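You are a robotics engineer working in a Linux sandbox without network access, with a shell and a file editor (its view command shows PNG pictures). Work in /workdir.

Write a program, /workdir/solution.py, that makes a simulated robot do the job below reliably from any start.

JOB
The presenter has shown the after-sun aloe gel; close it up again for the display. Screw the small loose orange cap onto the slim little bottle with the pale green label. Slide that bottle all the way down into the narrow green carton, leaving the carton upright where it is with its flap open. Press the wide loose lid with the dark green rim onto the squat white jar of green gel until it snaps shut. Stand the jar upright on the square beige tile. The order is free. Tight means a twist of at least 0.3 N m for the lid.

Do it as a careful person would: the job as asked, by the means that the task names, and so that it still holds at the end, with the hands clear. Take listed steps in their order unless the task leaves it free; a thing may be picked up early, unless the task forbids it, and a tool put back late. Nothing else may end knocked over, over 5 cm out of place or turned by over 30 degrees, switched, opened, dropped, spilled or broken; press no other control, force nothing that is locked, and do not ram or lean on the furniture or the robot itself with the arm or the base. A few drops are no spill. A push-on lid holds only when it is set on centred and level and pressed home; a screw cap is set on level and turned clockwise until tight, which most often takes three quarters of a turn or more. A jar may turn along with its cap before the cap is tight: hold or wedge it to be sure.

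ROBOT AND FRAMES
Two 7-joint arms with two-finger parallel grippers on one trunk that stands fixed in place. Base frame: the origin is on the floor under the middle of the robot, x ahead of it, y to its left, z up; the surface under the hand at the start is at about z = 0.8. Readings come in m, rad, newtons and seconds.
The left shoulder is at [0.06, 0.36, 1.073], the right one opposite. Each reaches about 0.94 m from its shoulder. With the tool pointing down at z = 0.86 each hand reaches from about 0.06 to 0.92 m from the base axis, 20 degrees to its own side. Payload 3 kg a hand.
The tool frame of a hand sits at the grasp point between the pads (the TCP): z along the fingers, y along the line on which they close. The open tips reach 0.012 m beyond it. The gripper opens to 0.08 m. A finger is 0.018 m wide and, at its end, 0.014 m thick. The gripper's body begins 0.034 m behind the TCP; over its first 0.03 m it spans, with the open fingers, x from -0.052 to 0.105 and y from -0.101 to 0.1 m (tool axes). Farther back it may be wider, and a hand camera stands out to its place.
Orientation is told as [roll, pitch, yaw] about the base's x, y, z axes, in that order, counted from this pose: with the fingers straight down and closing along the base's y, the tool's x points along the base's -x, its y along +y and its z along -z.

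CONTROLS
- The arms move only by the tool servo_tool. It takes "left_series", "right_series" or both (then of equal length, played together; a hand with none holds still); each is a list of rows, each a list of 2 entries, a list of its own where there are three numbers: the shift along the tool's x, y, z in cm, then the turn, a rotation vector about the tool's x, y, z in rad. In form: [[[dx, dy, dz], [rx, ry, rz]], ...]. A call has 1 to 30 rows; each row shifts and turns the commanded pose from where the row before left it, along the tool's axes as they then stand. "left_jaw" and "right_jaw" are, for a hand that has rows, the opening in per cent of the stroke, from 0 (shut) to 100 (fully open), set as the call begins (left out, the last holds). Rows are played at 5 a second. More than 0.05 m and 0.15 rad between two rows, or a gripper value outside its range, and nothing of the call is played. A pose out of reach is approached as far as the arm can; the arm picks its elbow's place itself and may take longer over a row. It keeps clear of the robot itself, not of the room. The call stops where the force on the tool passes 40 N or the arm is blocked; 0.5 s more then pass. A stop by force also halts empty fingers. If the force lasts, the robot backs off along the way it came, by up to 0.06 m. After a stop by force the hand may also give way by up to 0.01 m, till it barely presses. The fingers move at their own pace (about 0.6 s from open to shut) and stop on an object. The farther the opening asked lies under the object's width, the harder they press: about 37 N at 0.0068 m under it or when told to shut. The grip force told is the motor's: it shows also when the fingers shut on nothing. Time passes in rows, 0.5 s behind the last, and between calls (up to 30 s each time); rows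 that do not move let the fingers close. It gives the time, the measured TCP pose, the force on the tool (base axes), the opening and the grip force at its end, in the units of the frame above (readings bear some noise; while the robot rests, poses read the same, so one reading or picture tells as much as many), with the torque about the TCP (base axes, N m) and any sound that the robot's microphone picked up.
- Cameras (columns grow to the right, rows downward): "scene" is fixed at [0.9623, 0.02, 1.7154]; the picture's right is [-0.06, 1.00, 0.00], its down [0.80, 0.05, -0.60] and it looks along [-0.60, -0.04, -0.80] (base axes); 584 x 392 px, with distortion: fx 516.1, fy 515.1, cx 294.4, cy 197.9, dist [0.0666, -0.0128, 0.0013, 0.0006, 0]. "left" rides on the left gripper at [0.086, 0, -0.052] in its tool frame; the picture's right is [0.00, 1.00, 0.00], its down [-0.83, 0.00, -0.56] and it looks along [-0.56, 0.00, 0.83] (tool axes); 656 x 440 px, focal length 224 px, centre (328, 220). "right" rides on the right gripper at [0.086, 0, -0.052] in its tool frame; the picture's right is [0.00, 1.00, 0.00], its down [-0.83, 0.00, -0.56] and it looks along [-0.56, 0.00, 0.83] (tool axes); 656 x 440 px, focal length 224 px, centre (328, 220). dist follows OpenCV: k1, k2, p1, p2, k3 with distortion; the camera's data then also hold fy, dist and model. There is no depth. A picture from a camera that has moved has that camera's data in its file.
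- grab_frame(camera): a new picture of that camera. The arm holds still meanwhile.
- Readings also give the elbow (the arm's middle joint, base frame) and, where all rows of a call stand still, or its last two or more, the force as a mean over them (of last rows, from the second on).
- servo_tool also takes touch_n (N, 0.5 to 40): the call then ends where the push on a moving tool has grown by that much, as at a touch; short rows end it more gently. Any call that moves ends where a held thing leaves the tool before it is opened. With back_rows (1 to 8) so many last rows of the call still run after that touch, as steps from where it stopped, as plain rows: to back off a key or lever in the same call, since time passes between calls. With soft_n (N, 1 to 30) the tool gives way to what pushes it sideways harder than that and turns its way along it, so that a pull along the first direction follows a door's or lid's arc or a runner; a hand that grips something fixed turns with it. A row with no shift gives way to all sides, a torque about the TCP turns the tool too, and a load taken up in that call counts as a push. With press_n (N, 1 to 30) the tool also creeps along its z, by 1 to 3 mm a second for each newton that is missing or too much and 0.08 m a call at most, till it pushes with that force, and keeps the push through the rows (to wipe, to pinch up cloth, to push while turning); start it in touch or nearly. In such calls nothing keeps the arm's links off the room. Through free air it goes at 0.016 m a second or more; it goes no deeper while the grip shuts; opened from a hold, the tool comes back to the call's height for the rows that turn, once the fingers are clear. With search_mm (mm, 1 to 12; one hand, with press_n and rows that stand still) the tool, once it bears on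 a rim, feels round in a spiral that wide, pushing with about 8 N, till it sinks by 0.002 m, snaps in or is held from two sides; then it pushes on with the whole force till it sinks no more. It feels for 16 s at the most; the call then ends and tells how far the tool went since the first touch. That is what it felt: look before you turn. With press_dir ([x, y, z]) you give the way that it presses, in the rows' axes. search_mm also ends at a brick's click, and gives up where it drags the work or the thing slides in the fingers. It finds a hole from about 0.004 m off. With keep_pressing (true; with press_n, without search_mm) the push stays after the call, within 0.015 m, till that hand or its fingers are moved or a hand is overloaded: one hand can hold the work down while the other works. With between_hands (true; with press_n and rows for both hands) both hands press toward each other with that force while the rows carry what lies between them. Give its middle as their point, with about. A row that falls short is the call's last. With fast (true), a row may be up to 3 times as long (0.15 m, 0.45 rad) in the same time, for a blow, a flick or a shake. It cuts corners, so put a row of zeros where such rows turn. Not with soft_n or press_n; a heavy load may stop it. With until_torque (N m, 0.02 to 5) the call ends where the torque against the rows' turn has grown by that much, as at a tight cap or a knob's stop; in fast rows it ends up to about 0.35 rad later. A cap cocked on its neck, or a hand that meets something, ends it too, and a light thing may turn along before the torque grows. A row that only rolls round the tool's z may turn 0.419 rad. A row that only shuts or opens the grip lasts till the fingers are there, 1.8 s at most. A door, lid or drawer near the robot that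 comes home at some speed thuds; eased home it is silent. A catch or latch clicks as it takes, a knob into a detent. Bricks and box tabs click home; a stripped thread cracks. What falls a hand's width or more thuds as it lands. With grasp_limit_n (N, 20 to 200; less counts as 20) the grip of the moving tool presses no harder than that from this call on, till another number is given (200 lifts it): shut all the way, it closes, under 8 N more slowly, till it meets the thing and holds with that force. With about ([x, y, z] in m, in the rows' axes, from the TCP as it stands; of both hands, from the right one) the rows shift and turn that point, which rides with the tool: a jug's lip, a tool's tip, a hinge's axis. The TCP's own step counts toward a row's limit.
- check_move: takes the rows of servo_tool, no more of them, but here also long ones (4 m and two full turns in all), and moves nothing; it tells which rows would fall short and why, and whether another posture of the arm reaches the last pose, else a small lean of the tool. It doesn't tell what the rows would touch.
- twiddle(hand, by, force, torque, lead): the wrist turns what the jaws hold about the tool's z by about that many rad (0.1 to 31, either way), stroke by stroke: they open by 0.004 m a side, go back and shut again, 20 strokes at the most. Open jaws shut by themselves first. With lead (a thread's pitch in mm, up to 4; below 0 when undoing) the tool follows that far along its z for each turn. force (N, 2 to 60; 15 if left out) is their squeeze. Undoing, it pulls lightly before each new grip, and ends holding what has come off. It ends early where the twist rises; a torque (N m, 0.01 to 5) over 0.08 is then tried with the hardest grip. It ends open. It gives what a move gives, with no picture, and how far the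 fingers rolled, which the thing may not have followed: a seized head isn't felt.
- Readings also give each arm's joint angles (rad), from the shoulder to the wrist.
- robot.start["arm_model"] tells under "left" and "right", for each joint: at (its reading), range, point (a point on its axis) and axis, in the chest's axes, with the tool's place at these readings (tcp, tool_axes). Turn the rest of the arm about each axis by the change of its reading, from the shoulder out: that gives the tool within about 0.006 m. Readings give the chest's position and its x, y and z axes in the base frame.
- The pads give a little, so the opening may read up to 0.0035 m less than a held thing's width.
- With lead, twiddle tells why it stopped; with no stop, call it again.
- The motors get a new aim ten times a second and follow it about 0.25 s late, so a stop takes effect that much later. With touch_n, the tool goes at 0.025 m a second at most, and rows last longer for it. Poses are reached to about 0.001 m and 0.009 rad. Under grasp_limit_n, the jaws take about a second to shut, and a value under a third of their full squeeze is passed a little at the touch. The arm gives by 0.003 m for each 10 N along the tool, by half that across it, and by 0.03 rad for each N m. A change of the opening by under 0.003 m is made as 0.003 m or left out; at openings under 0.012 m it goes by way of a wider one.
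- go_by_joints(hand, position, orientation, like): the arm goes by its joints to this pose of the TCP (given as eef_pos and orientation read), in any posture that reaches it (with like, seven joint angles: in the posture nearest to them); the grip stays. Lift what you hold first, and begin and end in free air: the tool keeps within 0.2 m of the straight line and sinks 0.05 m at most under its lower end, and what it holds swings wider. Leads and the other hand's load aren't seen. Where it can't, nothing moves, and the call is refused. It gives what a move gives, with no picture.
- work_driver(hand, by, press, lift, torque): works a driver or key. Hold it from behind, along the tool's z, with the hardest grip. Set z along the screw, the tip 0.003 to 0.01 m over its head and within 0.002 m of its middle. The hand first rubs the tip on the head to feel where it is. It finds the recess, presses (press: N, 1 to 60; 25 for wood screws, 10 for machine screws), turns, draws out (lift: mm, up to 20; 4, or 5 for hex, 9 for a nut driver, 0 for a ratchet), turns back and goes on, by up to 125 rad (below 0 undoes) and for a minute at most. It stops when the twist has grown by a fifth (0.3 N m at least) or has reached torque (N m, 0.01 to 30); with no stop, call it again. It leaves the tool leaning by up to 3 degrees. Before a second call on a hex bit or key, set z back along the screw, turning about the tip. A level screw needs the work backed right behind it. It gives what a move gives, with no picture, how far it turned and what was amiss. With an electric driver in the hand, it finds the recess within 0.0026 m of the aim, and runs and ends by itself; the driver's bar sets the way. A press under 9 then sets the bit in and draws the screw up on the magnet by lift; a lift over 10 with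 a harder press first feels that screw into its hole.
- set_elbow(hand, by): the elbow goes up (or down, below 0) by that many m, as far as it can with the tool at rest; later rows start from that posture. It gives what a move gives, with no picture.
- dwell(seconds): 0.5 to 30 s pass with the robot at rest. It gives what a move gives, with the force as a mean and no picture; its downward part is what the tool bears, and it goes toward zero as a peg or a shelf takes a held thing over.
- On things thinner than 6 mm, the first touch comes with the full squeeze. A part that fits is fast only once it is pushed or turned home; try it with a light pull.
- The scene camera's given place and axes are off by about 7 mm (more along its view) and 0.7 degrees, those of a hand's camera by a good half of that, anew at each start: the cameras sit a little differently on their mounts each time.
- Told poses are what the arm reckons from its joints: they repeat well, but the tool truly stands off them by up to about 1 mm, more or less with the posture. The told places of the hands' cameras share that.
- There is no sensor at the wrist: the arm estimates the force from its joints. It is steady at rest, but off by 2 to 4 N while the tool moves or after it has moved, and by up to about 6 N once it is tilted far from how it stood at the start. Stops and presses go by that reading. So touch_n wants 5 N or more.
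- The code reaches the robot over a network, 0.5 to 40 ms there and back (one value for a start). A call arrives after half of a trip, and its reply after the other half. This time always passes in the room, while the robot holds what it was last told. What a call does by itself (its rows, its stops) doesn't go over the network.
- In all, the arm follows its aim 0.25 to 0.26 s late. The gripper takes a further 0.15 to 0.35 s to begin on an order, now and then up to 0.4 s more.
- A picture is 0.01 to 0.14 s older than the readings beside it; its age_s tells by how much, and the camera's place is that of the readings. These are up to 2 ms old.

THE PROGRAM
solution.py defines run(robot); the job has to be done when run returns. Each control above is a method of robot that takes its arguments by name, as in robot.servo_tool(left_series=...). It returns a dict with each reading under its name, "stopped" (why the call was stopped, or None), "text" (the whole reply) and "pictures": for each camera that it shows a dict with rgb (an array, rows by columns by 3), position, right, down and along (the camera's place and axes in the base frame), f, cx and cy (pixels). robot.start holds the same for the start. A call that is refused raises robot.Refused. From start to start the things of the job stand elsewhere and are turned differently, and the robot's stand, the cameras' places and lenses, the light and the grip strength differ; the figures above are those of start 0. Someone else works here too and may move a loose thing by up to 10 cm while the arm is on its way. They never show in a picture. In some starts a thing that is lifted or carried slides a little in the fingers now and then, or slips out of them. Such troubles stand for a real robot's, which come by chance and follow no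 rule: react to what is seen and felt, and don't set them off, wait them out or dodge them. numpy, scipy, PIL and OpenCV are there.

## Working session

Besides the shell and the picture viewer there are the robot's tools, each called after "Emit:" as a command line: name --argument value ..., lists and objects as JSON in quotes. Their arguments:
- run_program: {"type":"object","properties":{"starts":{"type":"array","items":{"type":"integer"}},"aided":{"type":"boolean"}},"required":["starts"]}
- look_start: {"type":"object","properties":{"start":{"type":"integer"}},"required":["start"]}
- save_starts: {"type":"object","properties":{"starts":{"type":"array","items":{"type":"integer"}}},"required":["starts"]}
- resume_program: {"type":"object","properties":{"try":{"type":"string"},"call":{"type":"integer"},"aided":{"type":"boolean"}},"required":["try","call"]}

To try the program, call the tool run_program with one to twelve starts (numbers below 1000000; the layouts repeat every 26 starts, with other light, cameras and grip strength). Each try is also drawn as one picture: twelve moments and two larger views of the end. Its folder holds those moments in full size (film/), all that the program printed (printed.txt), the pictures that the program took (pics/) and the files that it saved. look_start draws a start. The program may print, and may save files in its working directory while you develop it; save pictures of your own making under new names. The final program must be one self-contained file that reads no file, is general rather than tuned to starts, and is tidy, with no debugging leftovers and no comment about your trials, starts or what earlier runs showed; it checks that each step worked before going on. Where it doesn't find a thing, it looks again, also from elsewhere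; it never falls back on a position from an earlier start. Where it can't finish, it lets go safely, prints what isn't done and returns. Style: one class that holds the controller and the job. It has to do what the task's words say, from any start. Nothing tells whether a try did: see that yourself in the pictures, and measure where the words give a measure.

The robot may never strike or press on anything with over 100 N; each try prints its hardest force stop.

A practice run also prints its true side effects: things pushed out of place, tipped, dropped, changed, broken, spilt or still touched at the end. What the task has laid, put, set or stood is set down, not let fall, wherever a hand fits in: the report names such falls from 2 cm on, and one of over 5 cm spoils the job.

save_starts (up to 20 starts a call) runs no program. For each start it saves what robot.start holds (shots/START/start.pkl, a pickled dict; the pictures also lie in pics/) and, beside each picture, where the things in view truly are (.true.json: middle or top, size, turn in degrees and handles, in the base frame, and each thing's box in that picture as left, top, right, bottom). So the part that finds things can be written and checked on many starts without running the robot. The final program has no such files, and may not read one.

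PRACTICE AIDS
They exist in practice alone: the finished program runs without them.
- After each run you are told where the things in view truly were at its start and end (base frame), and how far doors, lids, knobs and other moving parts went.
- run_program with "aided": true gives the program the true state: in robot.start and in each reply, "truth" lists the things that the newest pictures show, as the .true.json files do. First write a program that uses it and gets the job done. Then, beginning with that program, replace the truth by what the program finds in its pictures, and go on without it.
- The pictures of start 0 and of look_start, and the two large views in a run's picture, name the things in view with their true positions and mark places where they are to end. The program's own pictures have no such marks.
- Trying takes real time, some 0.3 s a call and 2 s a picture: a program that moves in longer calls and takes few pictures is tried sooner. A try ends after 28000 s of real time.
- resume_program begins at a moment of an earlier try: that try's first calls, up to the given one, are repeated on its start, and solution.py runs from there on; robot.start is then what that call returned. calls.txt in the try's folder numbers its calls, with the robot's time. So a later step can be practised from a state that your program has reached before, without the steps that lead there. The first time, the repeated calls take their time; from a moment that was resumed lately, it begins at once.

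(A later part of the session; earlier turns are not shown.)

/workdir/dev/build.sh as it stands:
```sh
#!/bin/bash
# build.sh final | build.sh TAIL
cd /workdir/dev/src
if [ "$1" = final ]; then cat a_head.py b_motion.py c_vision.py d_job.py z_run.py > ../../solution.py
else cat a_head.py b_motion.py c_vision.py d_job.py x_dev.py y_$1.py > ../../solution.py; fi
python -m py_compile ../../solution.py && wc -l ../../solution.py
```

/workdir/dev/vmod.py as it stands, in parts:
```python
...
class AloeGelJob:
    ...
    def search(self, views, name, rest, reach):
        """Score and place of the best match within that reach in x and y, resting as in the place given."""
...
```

View /workdir/dev/v/a.png

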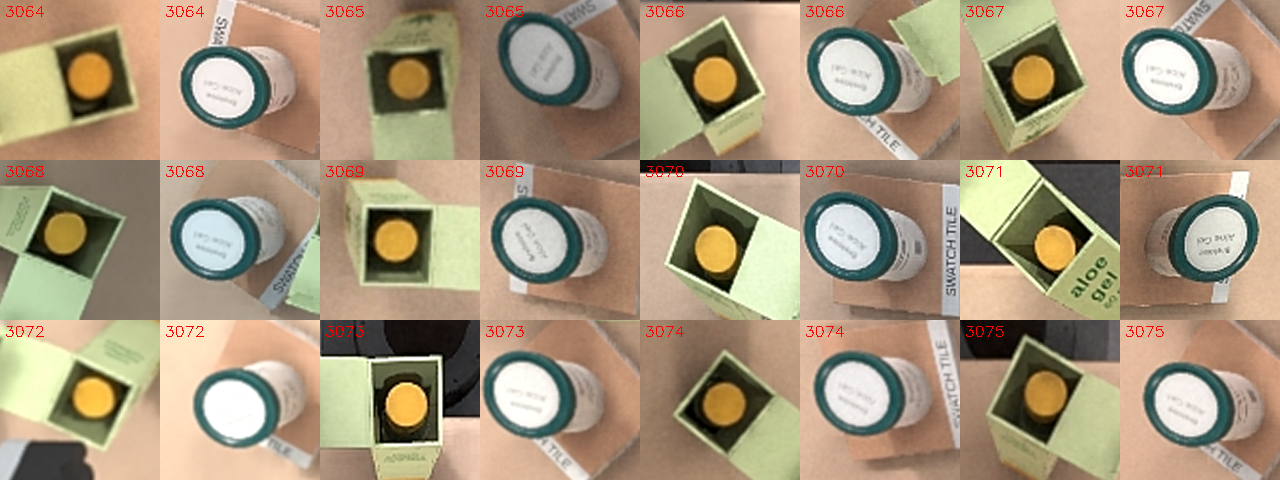

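View /workdir/runs/043_start3066/film.png

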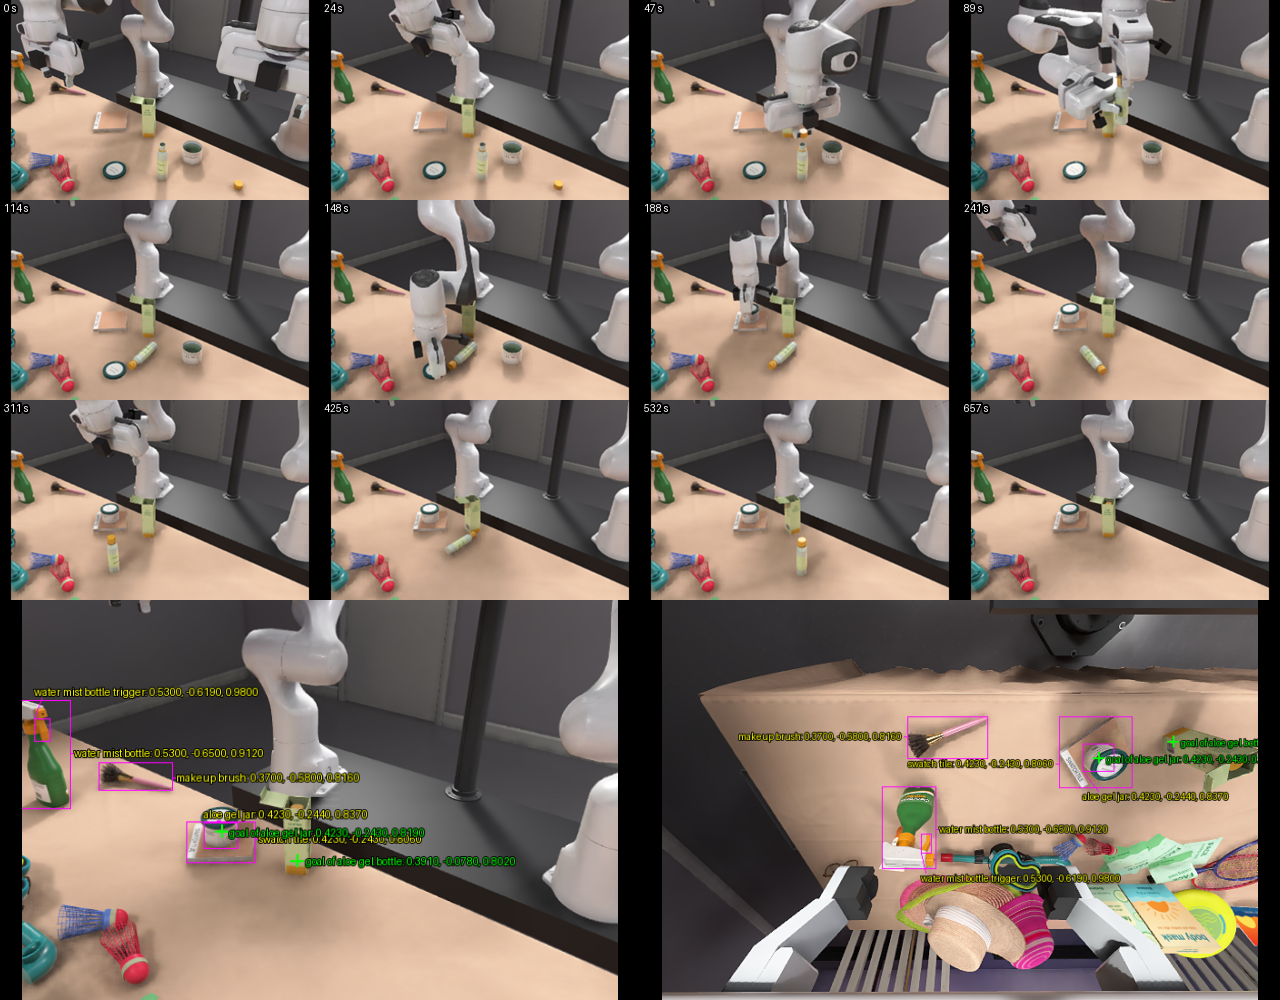

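```bash
cd /workdir/dev; ./build.sh plain; cat src/y_upset.py src/y_drop.py; python - <<'E'
import glob,re,numpy as np
for f in sorted(glob.glob("/workdir/runs/0[2-4]*/out.txt")):
    T=[];g=None;prev=None
    for l in open(f):
        m=re.search(r"Tz(-?[\d.]+)/(-?[\d.]+) o[\d.]+ g([\d.]+)",l)
        if not m: continue
        a,b,gg=map(float,m.groups())
        if "twist/screw" in l:
            if not T: s=(prev[1]-prev[0])/2
            T.append((a-b)/2-s); g=gg
        elif T: print(f[14:27],"g",g,"max3",np.convolve(T,np.ones(3)/3,"valid").max().round(2),np.round(T,2).tolist()); T=[]
        prev=(a,b)
E
```

```text
1292 ../../solution.py


def run(robot):
    job = Dev(robot); job.upset = True; job.begun = {"capped bottle", "shut jar"}; job.made_fast = {"cap", "lid"}
    job.carton_home = np.array([0.413, 0.043, 0.8, 0, 0, np.radians(16)])
    job.work()


PLAN = ["lid", "shut jar"]; TILT = 0
class Drop(Dev):
    def __init__(self, robot):
        super().__init__(robot)
        self.rng = np.random.default_rng(int(robot.start["pictures"]["scene"]["rgb"].sum()) % 100000)
        self.plan = {n: 1 for n in PLAN}
    def travel(self, hand, goal):
        n = self.load[hand] and self.load[hand][0]
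        if n in self.plan:
            self.plan[n] -= 1
            if self.plan[n] == 0:
                if TILT:
                    spot = self.free_spot(n, (hand,), self.aim[hand]); part = raised(self.over(hand, spot, self.mid_yaw(hand, spot) + self.rng.uniform(-2, 2)), 0.03)
                    super().travel(hand, part); part = part + [0, 0, 0, 0, TILT, 0]; self.move(hand, part); goal = part
                else:
                    share = self.rng.uniform(0.3, 0.9); part = self.aim[hand] + share * (goal - self.aim[hand]); part[2] = goal[2]
                    super().travel(hand, part)
                    self.glide(hand, part + (goal - part) * 0.9, step=0.02, **{hand + "_jaw": min(100, 100 * (self.gap[hand] + 0.004) / STROKE)})
                self.note("DROP", n)
                self.servo(hand, [STILL] * 3, **{hand + "_jaw": 100}); self.servo(hand, [STILL], **{hand + "_jaw": 0}); self.check_loads()
        super().travel(hand, goal)


def run(robot):
    Drop(robot).work()
020_start2011 g 30.0 max3 0.61 [0.22, 0.3, 0.57, 0.64, 0.62, 0.48, 0.16]
020_start2013 g 30.6 max3 0.53 [0.23, 0.36, 0.58, 0.5, 0.44, 0.64, 0.2]
020_start2014 g 43.3 max3 0.42 [0.22, 0.42, 0.32, 0.54, 0.06, 0.46, 0.51, 0.05]
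020_start2015 g 29.0 max3 0.52 [0.3, 0.48, 0.38, 0.36, 0.52, 0.5, 0.38, 0.67, 0.18]
020_start2018 g 30.8 max3 0.42 [0.2, 0.51, 0.4, 0.32, 0.47, 0.46, 0.11]
020_start2019 g 37.8 max3 0.55 [0.16, 0.02, 0.49, 0.55, 0.5, 0.58, 0.38, 0.42, 0.54, 0.43, 0.34, 0.44, 0.38, 0.46, 0.38, 0.4, 0.46, 0.41, 0.29, 0.52, 0.22, 0.09, 0.36, 0.54]
020_start2019 g 37.5 max3 0.47 [0.38, 0.51, 0.4, 0.24, 0.43, 0.32, 0.36, 0.5, 0.43, 0.46, 0.51, 0.28, 0.49, 0.38, 0.38, 0.51, 0.38, 0.17, 0.48, 0.37, 0.38, 0.4, 0.47, 0.33]
020_start2019 g 37.7 max3 0.31 [0.14, 0.35, 0.28, 0.27, 0.35, 0.27, 0.16, 0.36, 0.22, 0.28, 0.26, 0.3, 0.27, 0.38, 0.22, 0.28, 0.26, 0.22, 0.32, 0.24, 0.12, 0.22, 0.18, 0.19]
020_start2019 g 37.6 max3 0.65 [0.58, 0.32, 0.62, 0.48, 0.46, 0.55, 0.43, 0.41, 0.63, 0.51, 0.66, 0.6, 0.56, 0.76, 0.62, 0.47, 0.69, 0.48, 0.32, 0.51, 0.57, 0.48, 0.48, 0.4]
020_start2019 g 37.9 max3 0.5 [0.38, 0.48, 0.4, 0.4, 0.57, 0.33, 0.59, 0.41, 0.45, 0.44, 0.42, 0.29, 0.6, 0.45, 0.4, 0.57, 0.46, 0.47, 0.52, 0.4, 0.54, 0.5, 0.46, 0.54]
020_start2019 g 38.0 max3 0.45 [0.4, 0.62, 0.34, 0.29, 0.44, 0.4, 0.37, 0.52, 0.31, 0.52, 0.38, 0.44, 0.44, 0.4, 0.26, 0.6, 0.35, 0.28, 0.45, 0.4, 0.38, 0.43, 0.37, 0.43]
020_start2019 g 38.0 max3 0.29 [0.25, 0.4, 0.22, 0.12, 0.34, 0.31, 0.1, 0.32, 0.2, 0.14, 0.32, 0.18, 0.22, 0.38, 0.18, 0.31, 0.27, 0.18, 0.22, 0.28, 0.21, 0.08, 0.34, 0.14]
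020_start2019 g 38.2 max3 0.56 [0.38, 0.46, 0.4, 0.37, 0.42, 0.5, 0.42, 0.57, 0.48, 0.28, 0.45, 0.49, 0.3, 0.56, 0.44, 0.45, 0.54, 0.44, 0.54, 0.48, 0.47, 0.62, 0.58, 0.33]
020_start2019 g 37.7 max3 0.46 [0.34, 0.35, 0.37, 0.34, 0.42, 0.3, 0.44, 0.4, 0.43, 0.48, 0.47, 0.25, 0.56, 0.44, 0.34, 0.3, 0.46, 0.38, 0.33, 0.35, 0.36, 0.42, 0.36, 0.2]
020_start2019 g 38.3 max3 0.5 [0.26, 0.56, 0.34, 0.36, 0.54, 0.5, 0.42, 0.5, 0.44, 0.45, 0.47, 0.44, 0.54, 0.52, 0.36, 0.54, 0.29, 0.35, 0.44, 0.37, 0.36, 0.55, 0.36, 0.35]
020_start2020 g 35.0 max3 0.45 [0.09, 0.26, 0.46, 0.49, 0.39, 0.34, -0.02]
020_start2021 g 34.1 max3 0.38 [0.23, 0.34, 0.33, 0.49, 0.29, 0.3, -0.03]
020_start2022 g 41.4 max3 0.52 [0.3, 0.31, 0.55, 0.24, 0.54, 0.42, 0.62, 0.24]
020_start2023 g 37.7 max3 0.5 [0.3, 0.44, 0.3, 0.44, 0.52, 0.54, 0.12]
020_start2024 g 27.4 max3 0.49 [0.24, 0.44, 0.56, 0.35, 0.57, 0.38, 0.04]
020_start2025 g 27.1 max3 0.48 [0.21, 0.39, 0.48, 0.58, 0.38, 0.29, 0.26, 0.33, 0.31, 0.33, 0.31, 0.35, 0.4, 0.37, 0.4, 0.59, 0.39, 0.38, 0.07]
021_start2010 g 30.3 max3 0.42 [0.28, 0.19, 0.39, 0.46, 0.29, 0.39, 0.32, 0.55, 0.3, 0.38, -0.01]
021_start2011 g 30.4 max3 0.54 [0.32, 0.44, 0.54, 0.56, 0.33, 0.5, 0.44, 0.64, 0.43, 0.56, 0.13]
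021_start2013 g 30.6 max3 0.53 [0.21, 0.45, 0.54, 0.6, 0.32, 0.57, 0.38, 0.36, 0.16, 0.43, 0.12]
021_start2015 g 29.0 max3 0.24 [0.16, 0.33, 0.14, 0.24, -0.05, 0.19, 0.11, 0.11, 0.09, 0.12, 0.19, 0.2, 0.24, -0.0, 0.35, -0.02]
021_start2015 g 28.6 max3 0.39 [0.22, 0.49, 0.3, 0.37, 0.34, 0.4, 0.27, 0.4, 0.38, 0.3, 0.01]
021_start2019 g 38.0 max3 0.51 [0.12, 0.35, 0.6, 0.37, 0.56, 0.4, 0.48, 0.41, 0.49, 0.36, 0.04]
021_start2021 g 34.0 max3 0.53 [0.28, 0.33, 0.48, 0.38, 0.48, 0.47, 0.44, 0.44, 0.62, 0.55, 0.03]
022_start2001 g 32.2 max3 0.5 [0.34, 0.44, 0.49, 0.38, 0.54, 0.43, 0.54, 0.33, 0.58, 0.45, 0.01]
023_start2010 g 30.0 max3 0.41 [0.4, 0.3, 0.3, 0.36, 0.32, 0.38, 0.36, 0.44, 0.3, 0.48, 0.2]
023_start2011 g 29.6 max3 0.45 [0.29, 0.3, 0.25, 0.28, 0.6, 0.32, 0.36, 0.4, 0.36, 0.6, 0.29]
023_start2013 g 30.9 max3 0.38 [0.31, 0.36, 0.29, 0.36, 0.34, 0.2, 0.43, 0.34, 0.38, 0.26, -0.03]
023_start2016 g 30.4 max3 0.44 [0.29, 0.28, 0.24, 0.42, 0.48, 0.42, 0.3, 0.17, 0.1, 0.38, 0.1]
023_start2018 g 31.5 max3 0.45 [0.25, 0.5, 0.46, 0.36, 0.42, 0.46, 0.46, 0.14, 0.49, 0.59, 0.23]
023_start2020 g 34.6 max3 0.41 [0.25, 0.45, 0.51, 0.27, 0.43, 0.28, 0.5, 0.28, 0.34, 0.21, -0.32]
026_start2028 g 36.7 max3 0.72 [0.36, 0.72, 0.54, 0.85, 0.59, 0.71, 0.5, 0.58, 0.54, 0.75, 0.23]
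026_start2029 g 36.7 max3 0.5 [0.34, 0.38, 0.45, 0.64, 0.41, 0.46, 0.34, 0.4, 0.38, 0.55, 0.3]
026_start2030 g 42.7 max3 0.52 [0.16, 0.44, 0.62, 0.26, 0.68, 0.43, 0.38, 0.5, 0.31, 0.45, 0.15]
026_start2031 g 34.7 max3 0.55 [0.31, 0.27, 0.55, 0.52, 0.58, 0.33, 0.34, 0.44, 0.63, 0.5, 0.22]
026_start2032 g 43.0 max3 0.7 [0.29, 0.54, 0.62, 0.64, 0.67, 0.76, 0.64, 0.68, 0.61, 0.76, 0.44]
026_start2033 g 35.6 max3 0.46 [0.28, 0.4, 0.21, 0.42, 0.24, 0.54, 0.38, 0.46, 0.32, 0.54, 0.3]
026_start2034 g 41.2 max3 0.68 [0.37, 0.52, 0.68, 0.68, 0.68, 0.62, 0.72, 0.62, 0.49, 0.69, 0.36]
026_start2035 g 31.5 max3 0.42 [0.26, 0.3, 0.46, 0.34, 0.38, 0.39, 0.48, 0.27, 0.48, 0.32, 0.04]
026_start2036 g 41.9 max3 0.73 [0.4, 0.38, 0.5, 0.4, 0.58, 0.6, 0.83, 0.62, 0.74, 0.49, 0.12]
026_start2037 g 35.4 max3 0.62 [0.28, 0.55, 0.67, 0.43, 0.62, 0.62, 0.62, 0.43, 0.66, 0.58, 0.19]
026_start2038 g 36.7 max3 0.52 [0.42, 0.56, 0.53, 0.43, 0.47, 0.33, 0.57, 0.46, 0.52, 0.3, -0.02]
026_start2039 g 37.6 max3 0.5 [0.28, 0.48, 0.6, 0.38, 0.53, 0.26, 0.48, 0.34, 0.38, 0.34, 0.04]
030_start3028 g 34.4 max3 0.59 [0.52, 0.68, 0.57, 0.47, 0.18, 0.66, 0.44, 0.57, 0.42, 0.33, -0.01]
030_start3034 g 37.0 max3 0.52 [0.23, 0.26, 0.51, 0.57, 0.39, 0.59, 0.32, 0.55, 0.33, 0.58, 0.15]
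030_start3035 g 33.9 max3 0.49 [0.29, 0.3, 0.48, 0.59, 0.38, 0.34, 0.36, 0.6, 0.36, 0.51, 0.15]
030_start3039 g 40.5 max3 0.62 [0.38, 0.57, 0.69, 0.59, 0.57, 0.55, 0.65, 0.6, 0.6, 0.49, 0.25]
031_start2019 g 38.0 max3 0.5 [0.14, 0.38, 0.52, 0.36, 0.56, 0.48, 0.46, 0.3, 0.51, 0.44, -0.01]
031_start2025 g 27.0 max3 0.48 [0.3, 0.51, 0.42, 0.29, 0.42, 0.33, 0.6, 0.32, 0.52, 0.24, -0.04]
031_start3028 g 34.0 max3 0.6 [0.36, 0.55, 0.29, 0.48, 0.68, 0.6, 0.52, 0.5, 0.5, 0.38, 0.09]
031_start3031 g 38.3 max3 0.42 [0.24, 0.15, 0.11, 0.32, 0.4, 0.5, 0.32, 0.44, 0.25, 0.43, 0.03]
031_start3034 g 36.8 max3 0.35 [0.23, 0.21, 0.39, 0.36, 0.3, 0.28, 0.16, 0.31, 0.28, 0.32, -0.05]
031_start3039 g 40.8 max3 0.62 [0.32, 0.57, 0.74, 0.54, 0.58, 0.48, 0.61, 0.57, 0.59, 0.48, 0.18]
039_start3046 g 37.4 max3 0.55 [0.31, 0.46, 0.46, 0.35, 0.65, 0.44, 0.55, 0.36, 0.59, 0.36, 0.0]
040_start3050 g 43.9 max3 0.73 [0.33, 0.54, 0.45, 0.75, 0.66, 0.72, 0.64, 0.77, 0.76, 0.66, 0.44]
042_start2039 g 38.2 max3 0.53 [0.26, 0.53, 0.63, 0.43, 0.48, 0.52, 0.24, 0.43, 0.26, 0.4, 0.1]
042_start3039 g 40.9 max3 0.65 [0.31, 0.61, 0.6, 0.41, 0.63, 0.52, 0.72, 0.51, 0.73, 0.52, 0.2]
042_start3053 g 43.7 max3 0.71 [0.36, 0.52, 0.77, 0.73, 0.4, 0.72, 0.42, 0.7, 0.6, 0.84, 0.57]
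042_start3061 g 27.3 max3 0.44 [0.33, 0.41, 0.14, 0.4, 0.4, 0.47, 0.4, 0.43, 0.38, 0.26, 0.1]
```

Emit:
run_program --starts '[3074]' --aided true

```text
start 3074: the program ran to its end; ended at 192 s after 118 calls; force stops 0; side effects: none; picture: runs/044_start3074/film.png
truly, at the start (base frame, m): aloe gel bottle middle [0.558, 0.324, 0.861], turned -131.0 degrees; gel carton top [0.464, 0.083, 0.802], turned -39.0 degrees; aloe gel jar middle [0.437, -0.029, 0.825], turned -38.0 degrees; swatch tile middle [0.479, -0.346, 0.806], turned -173.0 degrees; gel carton tuck flap middle [0.5, 0.128, 0.95], turned to 19.5 degrees (shut 0.0, open 80.0); gel carton lid middle [0.489, 0.114, 0.94], turned to 170.0 degrees (shut 0.0, open 170.0); lid middle [0.43, 0.28, 0.808], turned -90.0 degrees; gel carton middle [0.464, 0.083, 0.868], turned -39.0 degrees; blue shuttlecock middle [0.705, -0.218, 0.821], turned 25.0 degrees; pink shuttlecock middle [0.718, -0.116, 0.821], turned -41.0 degrees; diving mask middle [0.767, -0.386, 0.85], turned -90.0 degrees; face mask box lid middle [0.954, -0.055, 1.005], turned to -0.0 degrees (shut 0.0, open 170.0); lid middle [0.6, -0.04, 0.805], turned -90.0 degrees; snorkel middle [0.786, -0.396, 0.824], turned -90.0 degrees; face mask sachet middle [0.77, 0.202, 0.802]; face mask box middle [0.954, -0.055, 0.902], turned -89.0 degrees
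truly, at the end (base frame, m): aloe gel bottle middle [0.463, 0.084, 0.863], turned 92.0 degrees; gel carton top [0.464, 0.083, 0.802], turned -39.0 degrees; aloe gel jar middle [0.481, -0.343, 0.837], turned -77.0 degrees; swatch tile middle [0.479, -0.346, 0.806], turned -173.0 degrees; water mist bottle trigger middle [0.53, -0.619, 0.98], turned to -0.0 degrees (shut 0.0, open 20.0); water mist bottle middle [0.53, -0.65, 0.912], turned -90.0 degrees; makeup brush middle [0.37, -0.58, 0.816], turned -70.0 degrees; lid middle [0.481, -0.343, 0.86], turned -119.0 degrees
truly, parts that move: gel carton tuck flap turns from 0 (shut) to 80 (open) degrees: 19.5 at the start, 19.5 to 19.6 on the way, 19.6 at the end; gel carton lid turns from 0 (shut) to 170 (open) degrees: 170 at the start, 170 to 170 on the way, 170 at the end; face mask box lid turns from 0 (shut) to 170 (open) degrees: -0 at the start, -0 to -0 on the way, -0 at the end; water mist bottle trigger turns from 0 (shut) to 20 (open) degrees: -0 at the start, -0 to -0 on the way, -0 at the end; body mask box lid turns from 0 (shut) to 170 (open) degrees: -0 at the start, -0 to -0 on the way, -0 at the end
```

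```bash
cd /workdir/dev; grep -B3 -A1 "twist/screw" ../runs/044_start3074/out.txt | cut -c1-220; grep -B3 -A1 "twist/screw" ../runs/021_start2015/out.txt | cut -c1-200 | head -24
```

```text
42 t78 pack_bottle/tighten_cap r [0.5995,-0.0192,1.03][0.007,-1.45,1.566] F[1.9,-1.5,0.8] Tz0.2/-0.01 o0.0799 g0.1 ('E',[0.3141,-0.554,1.1402],[2.23,-1.34,-1.65,2.17,0.35,0.34,-1.82])   cap[0.6,0.05,1.098]y-33t1
43 t79 pack_bottle/tighten_cap r [0.5998,0.0501,1.03][0.009,-1.45,1.566] F[1.3,0.8,1.6] Tz0.03/0.0 o0.0799 g0.2 ('E',[0.3471,-0.5038,1.1309],[2.42,-1.36,-1.66,2.08,0.34,0.24,-1.81])   
44 t80 tighten_cap/jaws r [0.5993,0.0505,1.03][0.01,-1.451,1.562] F[3.0,1.5,1.5] Tz0.17/-0.02 o0.0289 g29.6 ('E',[0.347,-0.5039,1.13],[2.42,-1.37,-1.66,2.08,0.34,0.24,-1.81])   
45 t82 twist/screw l [0.6016,0.0511,1.1031][-0.002,0.01,0.473] F[-0.8,-1.4,0.1] Tz0.2/-0.25 o0.0224 g29.8    bottle[0.6,0.05,1.041]y62t1 cap[0.6,0.05,1.097]y-46t1
46 t82 twist/screw l [0.6014,0.0498,1.1032][-0.004,0.009,0.234] F[-2.6,-2.6,-2.9] Tz0.19/-0.04 o0.0224 g29.7    bottle[0.6,0.049,1.041]y52t1 cap[0.6,0.05,1.098]y-60t0
47 t83 twist/screw l [0.6016,0.0501,1.1029][-0.003,0.005,0.005] F[-3.7,-0.5,-0.8] Tz0.27/-0.43 o0.0228 g29.7    bottle[0.6,0.05,1.041]y45t1 cap[0.6,0.05,1.097]y-73t0
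48 t84 twist/screw l [0.6016,0.0501,1.103][0.005,0.01,-0.218] F[-2.2,-1.4,-0.8] Tz0.44/-0.33 o0.0228 g30.6    bottle[0.6,0.051,1.041]y39t0 cap[0.6,0.05,1.097]y-85t0
49 t85 twist/screw l [0.6012,0.0498,1.1033][0.007,0.01,-0.456] F[-3.4,1.2,-1.7] Tz0.38/-0.24 o0.0228 g30.4    bottle[0.6,0.051,1.041]y27t0 cap[0.6,0.051,1.098]y-97t0
50 t86 twist/screw l [0.6019,0.0509,1.103][0.005,0.014,-0.689] F[-1.5,3.4,-2.3] Tz0.23/-0.07 o0.0228 g30.3    bottle[0.601,0.052,1.041]y16t1 cap[0.601,0.052,1.097]y-107t1
51 t87 twist/screw l [0.6016,0.05,1.1028][0.0,0.016,-0.916] F[-2.9,2.5,-2.6] Tz0.18/-0.01 o0.0228 g29.7    bottle[0.6,0.052,1.041]y4t2 cap[0.601,0.051,1.097]y-119t1
52 t88 twist/screw l [0.6015,0.0496,1.103][0.002,0.017,-1.147] F[-4.8,2.9,-1.4] Tz0.4/-0.08 o0.0228 g29.7    bottle[0.6,0.052,1.041]y-9t2 cap[0.601,0.051,1.097]y-132t2
53 t89 twist/screw l [0.6008,0.0501,1.1034][-0.002,0.012,-1.379] F[-3.8,3.5,-2.4] Tz0.27/-0.12 o0.0231 g30.2    bottle[0.6,0.054,1.041]y-20t3 cap[0.6,0.052,1.098]y-143t3
54 t90 twist/screw l [0.6002,0.0491,1.103][-0.004,0.01,-1.607] F[-2.6,4.0,-0.1] Tz0.24/-0.05 o0.0228 g29.6    bottle[0.6,0.053,1.041]y-22t4 cap[0.6,0.049,1.097]y-145t4
55 t90 twist/screw l [0.6001,0.049,1.1031][-0.002,0.014,-1.593] F[-3.4,3.0,-0.2] Tz0.05/0.13 o0.0228 g29.7    bottle[0.6,0.053,1.041]y-21t4
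56 t92 release/jaws l [0.6003,0.0486,1.1033][-0.002,0.015,-1.588] F[-3.5,3.5,-0.6] Tz-0.05/0.15 o0.0228 g18.4    cap[0.6,0.049,1.098]y-144t4
120 t198 pack_bottle/tighten_cap r [0.5003,-0.0206,1.0589][-0.007,-1.447,1.576] F[-2.8,-4.3,-2.3] Tz-0.45/0.08 o0.08 g0.1 ('E',[0.282,-0.5941,1.1262],[2.07,-1.4,-1.56,2.52,0.12,0.12,-1.6])   
121 t199 pack_bottle/tighten_cap r [0.5001,0.0502,1.0598][0.026,-1.452,1.543] F[-3.0,-4.2,-4.2] Tz-0.51/0.03 o0.08 g0.0 ('E',[0.33,-0.5369,1.1221],[2.3,-1.41,-1.57,2.42,0.12,-0.0,-1.58])   bottle[0.50
122 t201 tighten_cap/jaws r [0.5009,0.0497,1.0595][0.071,-1.452,1.494] F[-0.4,-3.4,-3.8] Tz-0.59/0.07 o0.0285 g29.4 ('E',[0.33,-0.5369,1.1221],[2.3,-1.41,-1.57,2.42,0.12,-0.0,-1.58])   bottle[0.501,0.
123 t202 twist/screw l [0.5042,0.052,1.1273][-0.007,0.04,0.384] F[-1.5,1.8,-1.2] Tz0.24/-0.74 o0.023 g29.0    bottle[0.501,0.05,1.066]y163t3 cap[0.504,0.052,1.122]y-69t3
124 t202 twist/screw l [0.5043,0.0515,1.1272][-0.003,0.04,0.161] F[-4.8,4.6,-0.8] Tz0.39/-0.93 o0.023 g29.2    bottle[0.502,0.051,1.066]y159t2 cap[0.504,0.051,1.122]y-80t2
125 t203 twist/screw l [0.5039,0.0505,1.1272][-0.009,0.039,-0.075] F[-3.5,2.7,-1.0] Tz0.27/-0.67 o0.023 g29.2    bottle[0.502,0.049,1.066]y152t1 cap[0.503,0.05,1.122]y-90t1
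126 t205 twist/screw l [0.5049,0.049,1.1272][-0.005,0.038,-0.298] F[-3.4,3.2,-1.1] Tz0.34/-0.8 o0.0227 g28.7    bottle[0.502,0.049,1.066]y151t1 cap[0.503,0.05,1.122]y-95t1
127 t206 twist/screw l [0.5042,0.0497,1.1269][0.002,0.042,-0.53] F[-3.2,6.2,-1.7] Tz0.04/-0.51 o0.0227 g29.1    bottle[0.502,0.051,1.066]y139t1 cap[0.502,0.051,1.122]y-108t1
128 t207 twist/screw l [0.5038,0.047,1.1272][0.0,0.042,-0.759] F[0.0,2.7,-2.0] Tz0.36/-0.67 o0.0227 g28.9    bottle[0.502,0.049,1.066]y126t1 cap[0.502,0.048,1.122]y-121t1
129 t208 twist/screw l [0.5032,0.0476,1.1272][0.003,0.045,-0.993] F[-2.6,7.1,-1.7] Tz0.21/-0.67 o0.0227 g28.5    bottle[0.502,0.051,1.066]y113t1 cap[0.502,0.05,1.122]y-134t1
130 t208 twist/screw l [0.5024,0.0464,1.1268][-0.002,0.049,-1.218] F[0.9,5.4,-1.1] Tz0.33/-0.55 o0.0227 g28.7    bottle[0.501,0.051,1.065]y102t3 cap[0.502,0.049,1.122]y-146t3
131 t209 twist/screw l [0.5009,0.0456,1.1271][0.0,0.042,-1.451] F[0.8,4.0,-2.6] Tz0.28/-0.56 o0.0225 g29.3    bottle[0.5,0.051,1.066]y89t3 cap[0.501,0.048,1.122]y-159t3
132 t210 twist/screw l [0.5002,0.0471,1.127][-0.007,0.046,-1.684] F[1.4,7.1,-0.7] Tz0.18/-0.72 o0.0225 g29.1    bottle[0.5,0.053,1.066]y76t4 cap[0.5,0.049,1.122]y-171t3
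133 t211 twist/screw l [0.4982,0.0454,1.1271][-0.015,0.045,-1.915] F[2.5,2.9,-1.8] Tz0.29/-0.74 o0.0227 g29.2    bottle[0.499,0.053,1.066]y63t5 cap[0.499,0.048,1.122]y176t5
134 t212 twist/screw l [0.4976,0.0464,1.127][-0.02,0.045,-2.142] F[2.4,4.3,-3.2] Tz0.35/-0.71 o0.0225 g28.6    bottle[0.5,0.053,1.066]y50t5 cap[0.499,0.048,1.122]y163t5
135 t213 twist/screw l [0.4967,0.0469,1.1273][-0.021,0.038,-2.372] F[2.2,6.1,-2.3] Tz0.4/-0.75 o0.0227 g29.4    bottle[0.5,0.053,1.066]y38t5 cap[0.498,0.049,1.122]y150t5
136 t214 twist/screw l [0.4958,0.0478,1.1275][-0.023,0.033,-2.607] F[0.3,2.7,-3.0] Tz0.2/-0.45 o0.0227 g28.8    bottle[0.5,0.053,1.066]y24t4 cap[0.498,0.049,1.122]y137t4
137 t215 twist/screw l [0.4956,0.0486,1.1274][-0.023,0.033,-2.826] F[3.3,5.2,-0.9] Tz0.44/-0.92 o0.0227 g29.0    bottle[0.499,0.053,1.066]y12t4 cap[0.498,0.049,1.122]y125t4
138 t216 twist/screw l [0.4953,0.0491,1.1273][-0.014,0.033,-3.065] F[2.6,0.6,-2.2] Tz0.14/-0.48 o0.0227 g29.0    bottle[0.499,0.051,1.066]y-2t2 cap[0.498,0.049,1.122]y111t3
139 t217 tighten_cap/jaws r [0.4995,0.0507,1.0597][0.014,-1.45,1.557] F[-2.0,-1.7,-1.4] Tz-0.41/-0.17 o0.08 g0.0 ('E',[0.33,-0.5373,1.123],[2.3,-1.41,-1.57,2.42,0.11,-0.0,-1.58])   bottle[0.5,0.051,1.
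--
179 t287 pack_bottle/tighten_cap r [0.4999,-0.0206,1.0593][0.049,-1.45,1.524] F[-1.5,-2.4,-3.0] Tz-0.43/-0.02 o0.08 g0.0 ('E',[0.2822,-0.5951,1.1161],[2.07,-1.43,-1.57,2.52,0.01,0.13,-1.51])   bottle[
180 t288 pack_bottle/tighten_cap r [0.5003,0.0497,1.0595][-0.01,-1.452,1.574] F[-2.5,-4.8,-2.7] Tz-0.55/-0.01 o0.08 g0.0 ('E',[0.3301,-0.538,1.1161],[2.3,-1.43,-1.59,2.42,0.01,-0.01,-1.5])   
181 t290 tighten_cap/jaws r [0.5,0.05,1.0595][-0.008,-1.452,1.573] F[-2.8,-4.5,-2.4] Tz-0.59/-0.03 o0.0283 g29.0 ('E',[0.3301,-0.538,1.1161],[2.3,-1.43,-1.59,2.42,0.01,-0.01,-1.5])   bottle[0.5,0.049,
```

```bash
cd /workdir/dev; python - <<'E'
import glob,re,numpy as np
rows=[]
for f in sorted(glob.glob("/workdir/runs/0[2-4]*/out.txt")):
    Y={}; T=[]; done=False; rel=[]; by=[]
    for l in open(f):
        m=re.search(r"Tz(-?[\d.]+)/(-?[\d.]+) o[\d.]+ g([\d.]+)",l)
        if not m: continue
        a,b,gg=map(float,m.groups())
        tw="twist/screw" in l
        if tw and not T: s=(prev[1]-prev[0])/2; r0=Y.get("cap",np.nan)-Y.get("bottle",np.nan); b0=Y.get("bottle")
        for n,y in re.findall(r"(bottle|cap)\[[^\]]*\]y(-?\d+)t",l): Y[n]=int(y)
        if tw: T.append((a-b)/2-s); g=gg; rel.append(-((Y["cap"]-Y["bottle"]-r0+180)%360-180)); by.append(-((Y["bottle"]-b0+180)%360-180))
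        elif T:
            rows.append((g,max(rel),np.mean(T[2:-1]),by[5],f[14:27],rel[:6])); break
        prev=(a,b)
for r in sorted(rows): print(r[0],r[1],round(r[2],2),"bottle slip",*r[3:])
A=np.array([r[:3] for r in rows if r[1]<40 and r[1]>5]); print(np.polyfit(A[:,0],A[:,1],1),np.polyfit(A[:,0],A[:,2],1))
E
```

```text
27.0 29 0.39 bottle slip 8 031_start2025 [13, 22, 28, 28, 28, 28]
27.1 28 0.38 bottle slip 8 020_start2025 [8, 17, 22, 24, 28, 28]
27.3 28 0.36 bottle slip 49 042_start3061 [12, 18, 21, 22, 28, 28]
27.4 29 0.46 bottle slip 12 020_start2024 [9, 17, 25, 28, 29, 28]
29.0 22 0.47 bottle slip 4 020_start2015 [7, 16, 17, 17, 19, 20]
29.0 29 0.15 bottle slip 37 021_start2015 [13, 20, 23, 27, 28, 28]
29.6 28 0.4 bottle slip 39 023_start2011 [12, 18, 20, 22, 27, 27]
29.7 28 0.33 bottle slip 47 044_start3074 [12, 16, 22, 28, 28, 27]
30.0 27 0.58 bottle slip 25 020_start2011 [7, 11, 16, 24, 27, 27]
30.0 28 0.37 bottle slip 14 023_start2010 [12, 16, 19, 23, 22, 26]
30.3 29 0.38 bottle slip 7 021_start2010 [10, 16, 21, 28, 28, 28]
30.4 28 0.32 bottle slip 8 023_start2016 [12, 21, 21, 28, 28, 28]
30.4 28 0.5 bottle slip 9 021_start2011 [8, 15, 20, 21, 22, 23]
30.6 24 0.54 bottle slip 6 020_start2013 [7, 15, 20, 24, 24, 24]
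30.6 29 0.42 bottle slip 22 021_start2013 [10, 16, 29, 28, 28, 29]
30.8 28 0.41 bottle slip 1 020_start2018 [8, 17, 21, 21, 22, 28]
30.9 26 0.32 bottle slip 15 023_start2013 [12, 17, 17, 19, 21, 21]
31.5 27 0.39 bottle slip 11 026_start2035 [11, 16, 20, 20, 22, 21]
31.5 28 0.42 bottle slip 31 023_start2018 [13, 25, 27, 27, 28, 27]
32.2 27 0.47 bottle slip 4 022_start2001 [11, 19, 22, 22, 26, 27]
33.9 27 0.45 bottle slip 17 030_start3035 [10, 13, 16, 25, 24, 24]
34.0 27 0.48 bottle slip 2 021_start2021 [12, 17, 19, 21, 21, 22]
34.0 28 0.5 bottle slip 46 031_start3028 [12, 20, 27, 28, 28, 27]
34.1 24 0.35 bottle slip 2 020_start2021 [8, 12, 17, 23, 24, 24]
34.4 28 0.46 bottle slip 26 030_start3028 [11, 22, 28, 27, 27, 27]
34.6 27 0.35 bottle slip 8 023_start2020 [13, 21, 25, 26, 26, 26]
34.7 28 0.49 bottle slip 31 026_start2031 [11, 15, 23, 28, 28, 27]
35.0 28 0.42 bottle slip 8 020_start2020 [9, 16, 21, 23, 28, 28]
35.4 29 0.58 bottle slip 9 026_start2037 [10, 18, 29, 28, 29, 28]
35.6 28 0.39 bottle slip 1 026_start2033 [12, 21, 21, 21, 21, 26]
36.7 27 0.45 bottle slip 21 026_start2029 [11, 16, 18, 23, 23, 24]
36.7 28 0.45 bottle slip 8 026_start2038 [13, 23, 27, 28, 28, 28]
36.7 28 0.63 bottle slip 6 026_start2028 [11, 21, 27, 27, 27, 28]
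36.8 28 0.3 bottle slip 5 031_start3034 [11, 14, 21, 28, 27, 28]
37.0 28 0.48 bottle slip 10 030_start3034 [12, 19, 24, 28, 28, 28]
37.4 28 0.47 bottle slip 11 039_start3046 [12, 26, 28, 27, 28, 28]
37.6 29 0.41 bottle slip 9 026_start2039 [9, 20, 29, 28, 28, 28]
37.7 26 0.45 bottle slip 21 020_start2023 [7, 15, 15, 19, 20, 26]
37.8 28 0.41 bottle slip 21 020_start2019 [7, 11, 19, 25, 28, 28]
38.0 22 0.46 bottle slip 9 021_start2019 [8, 14, 20, 20, 21, 22]
38.0 28 0.45 bottle slip 10 031_start2019 [8, 16, 21, 21, 25, 25]
38.2 29 0.43 bottle slip 19 042_start2039 [9, 19, 29, 29, 29, 29]
38.3 28 0.35 bottle slip 29 031_start3031 [11, 17, 21, 27, 27, 28]
40.5 27 0.59 bottle slip 10 030_start3039 [11, 24, 27, 27, 27, 27]
40.8 27 0.57 bottle slip 10 031_start3039 [11, 24, 27, 27, 27, 27]
40.9 28 0.58 bottle slip 1 042_start3039 [13, 24, 28, 28, 28, 28]
41.2 28 0.65 bottle slip 30 026_start2034 [12, 22, 26, 28, 28, 28]
41.4 28 0.47 bottle slip 11 020_start2022 [8, 14, 22, 27, 27, 28]
41.9 28 0.6 bottle slip 28 026_start2036 [12, 19, 23, 28, 28, 28]
42.7 27 0.45 bottle slip 18 026_start2030 [8, 21, 27, 26, 27, 27]
43.0 29 0.67 bottle slip 1 026_start2032 [13, 25, 29, 28, 29, 29]
43.3 28 0.38 bottle slip 22 020_start2014 [9, 17, 20, 22, 27, 28]
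43.7 29 0.65 bottle slip 20 042_start3053 [12, 18, 28, 28, 27, 28]
43.9 28 0.68 bottle slip 24 040_start3050 [12, 21, 28, 28, 28, 28]
[2.22092188e-02 2.67777394e+01] [0.01164769 0.0469203 ]
```

```bash
cd /workdir/dev && ./build.sh final && cmp /workdir/solution.py old/final_d.py && wc -l /workdir/solution.py && python -c "import ast;ast.parse(open('/workdir/solution.py').read())"
```

```text
1234 ../../solution.py
1234 /workdir/solution.py
```

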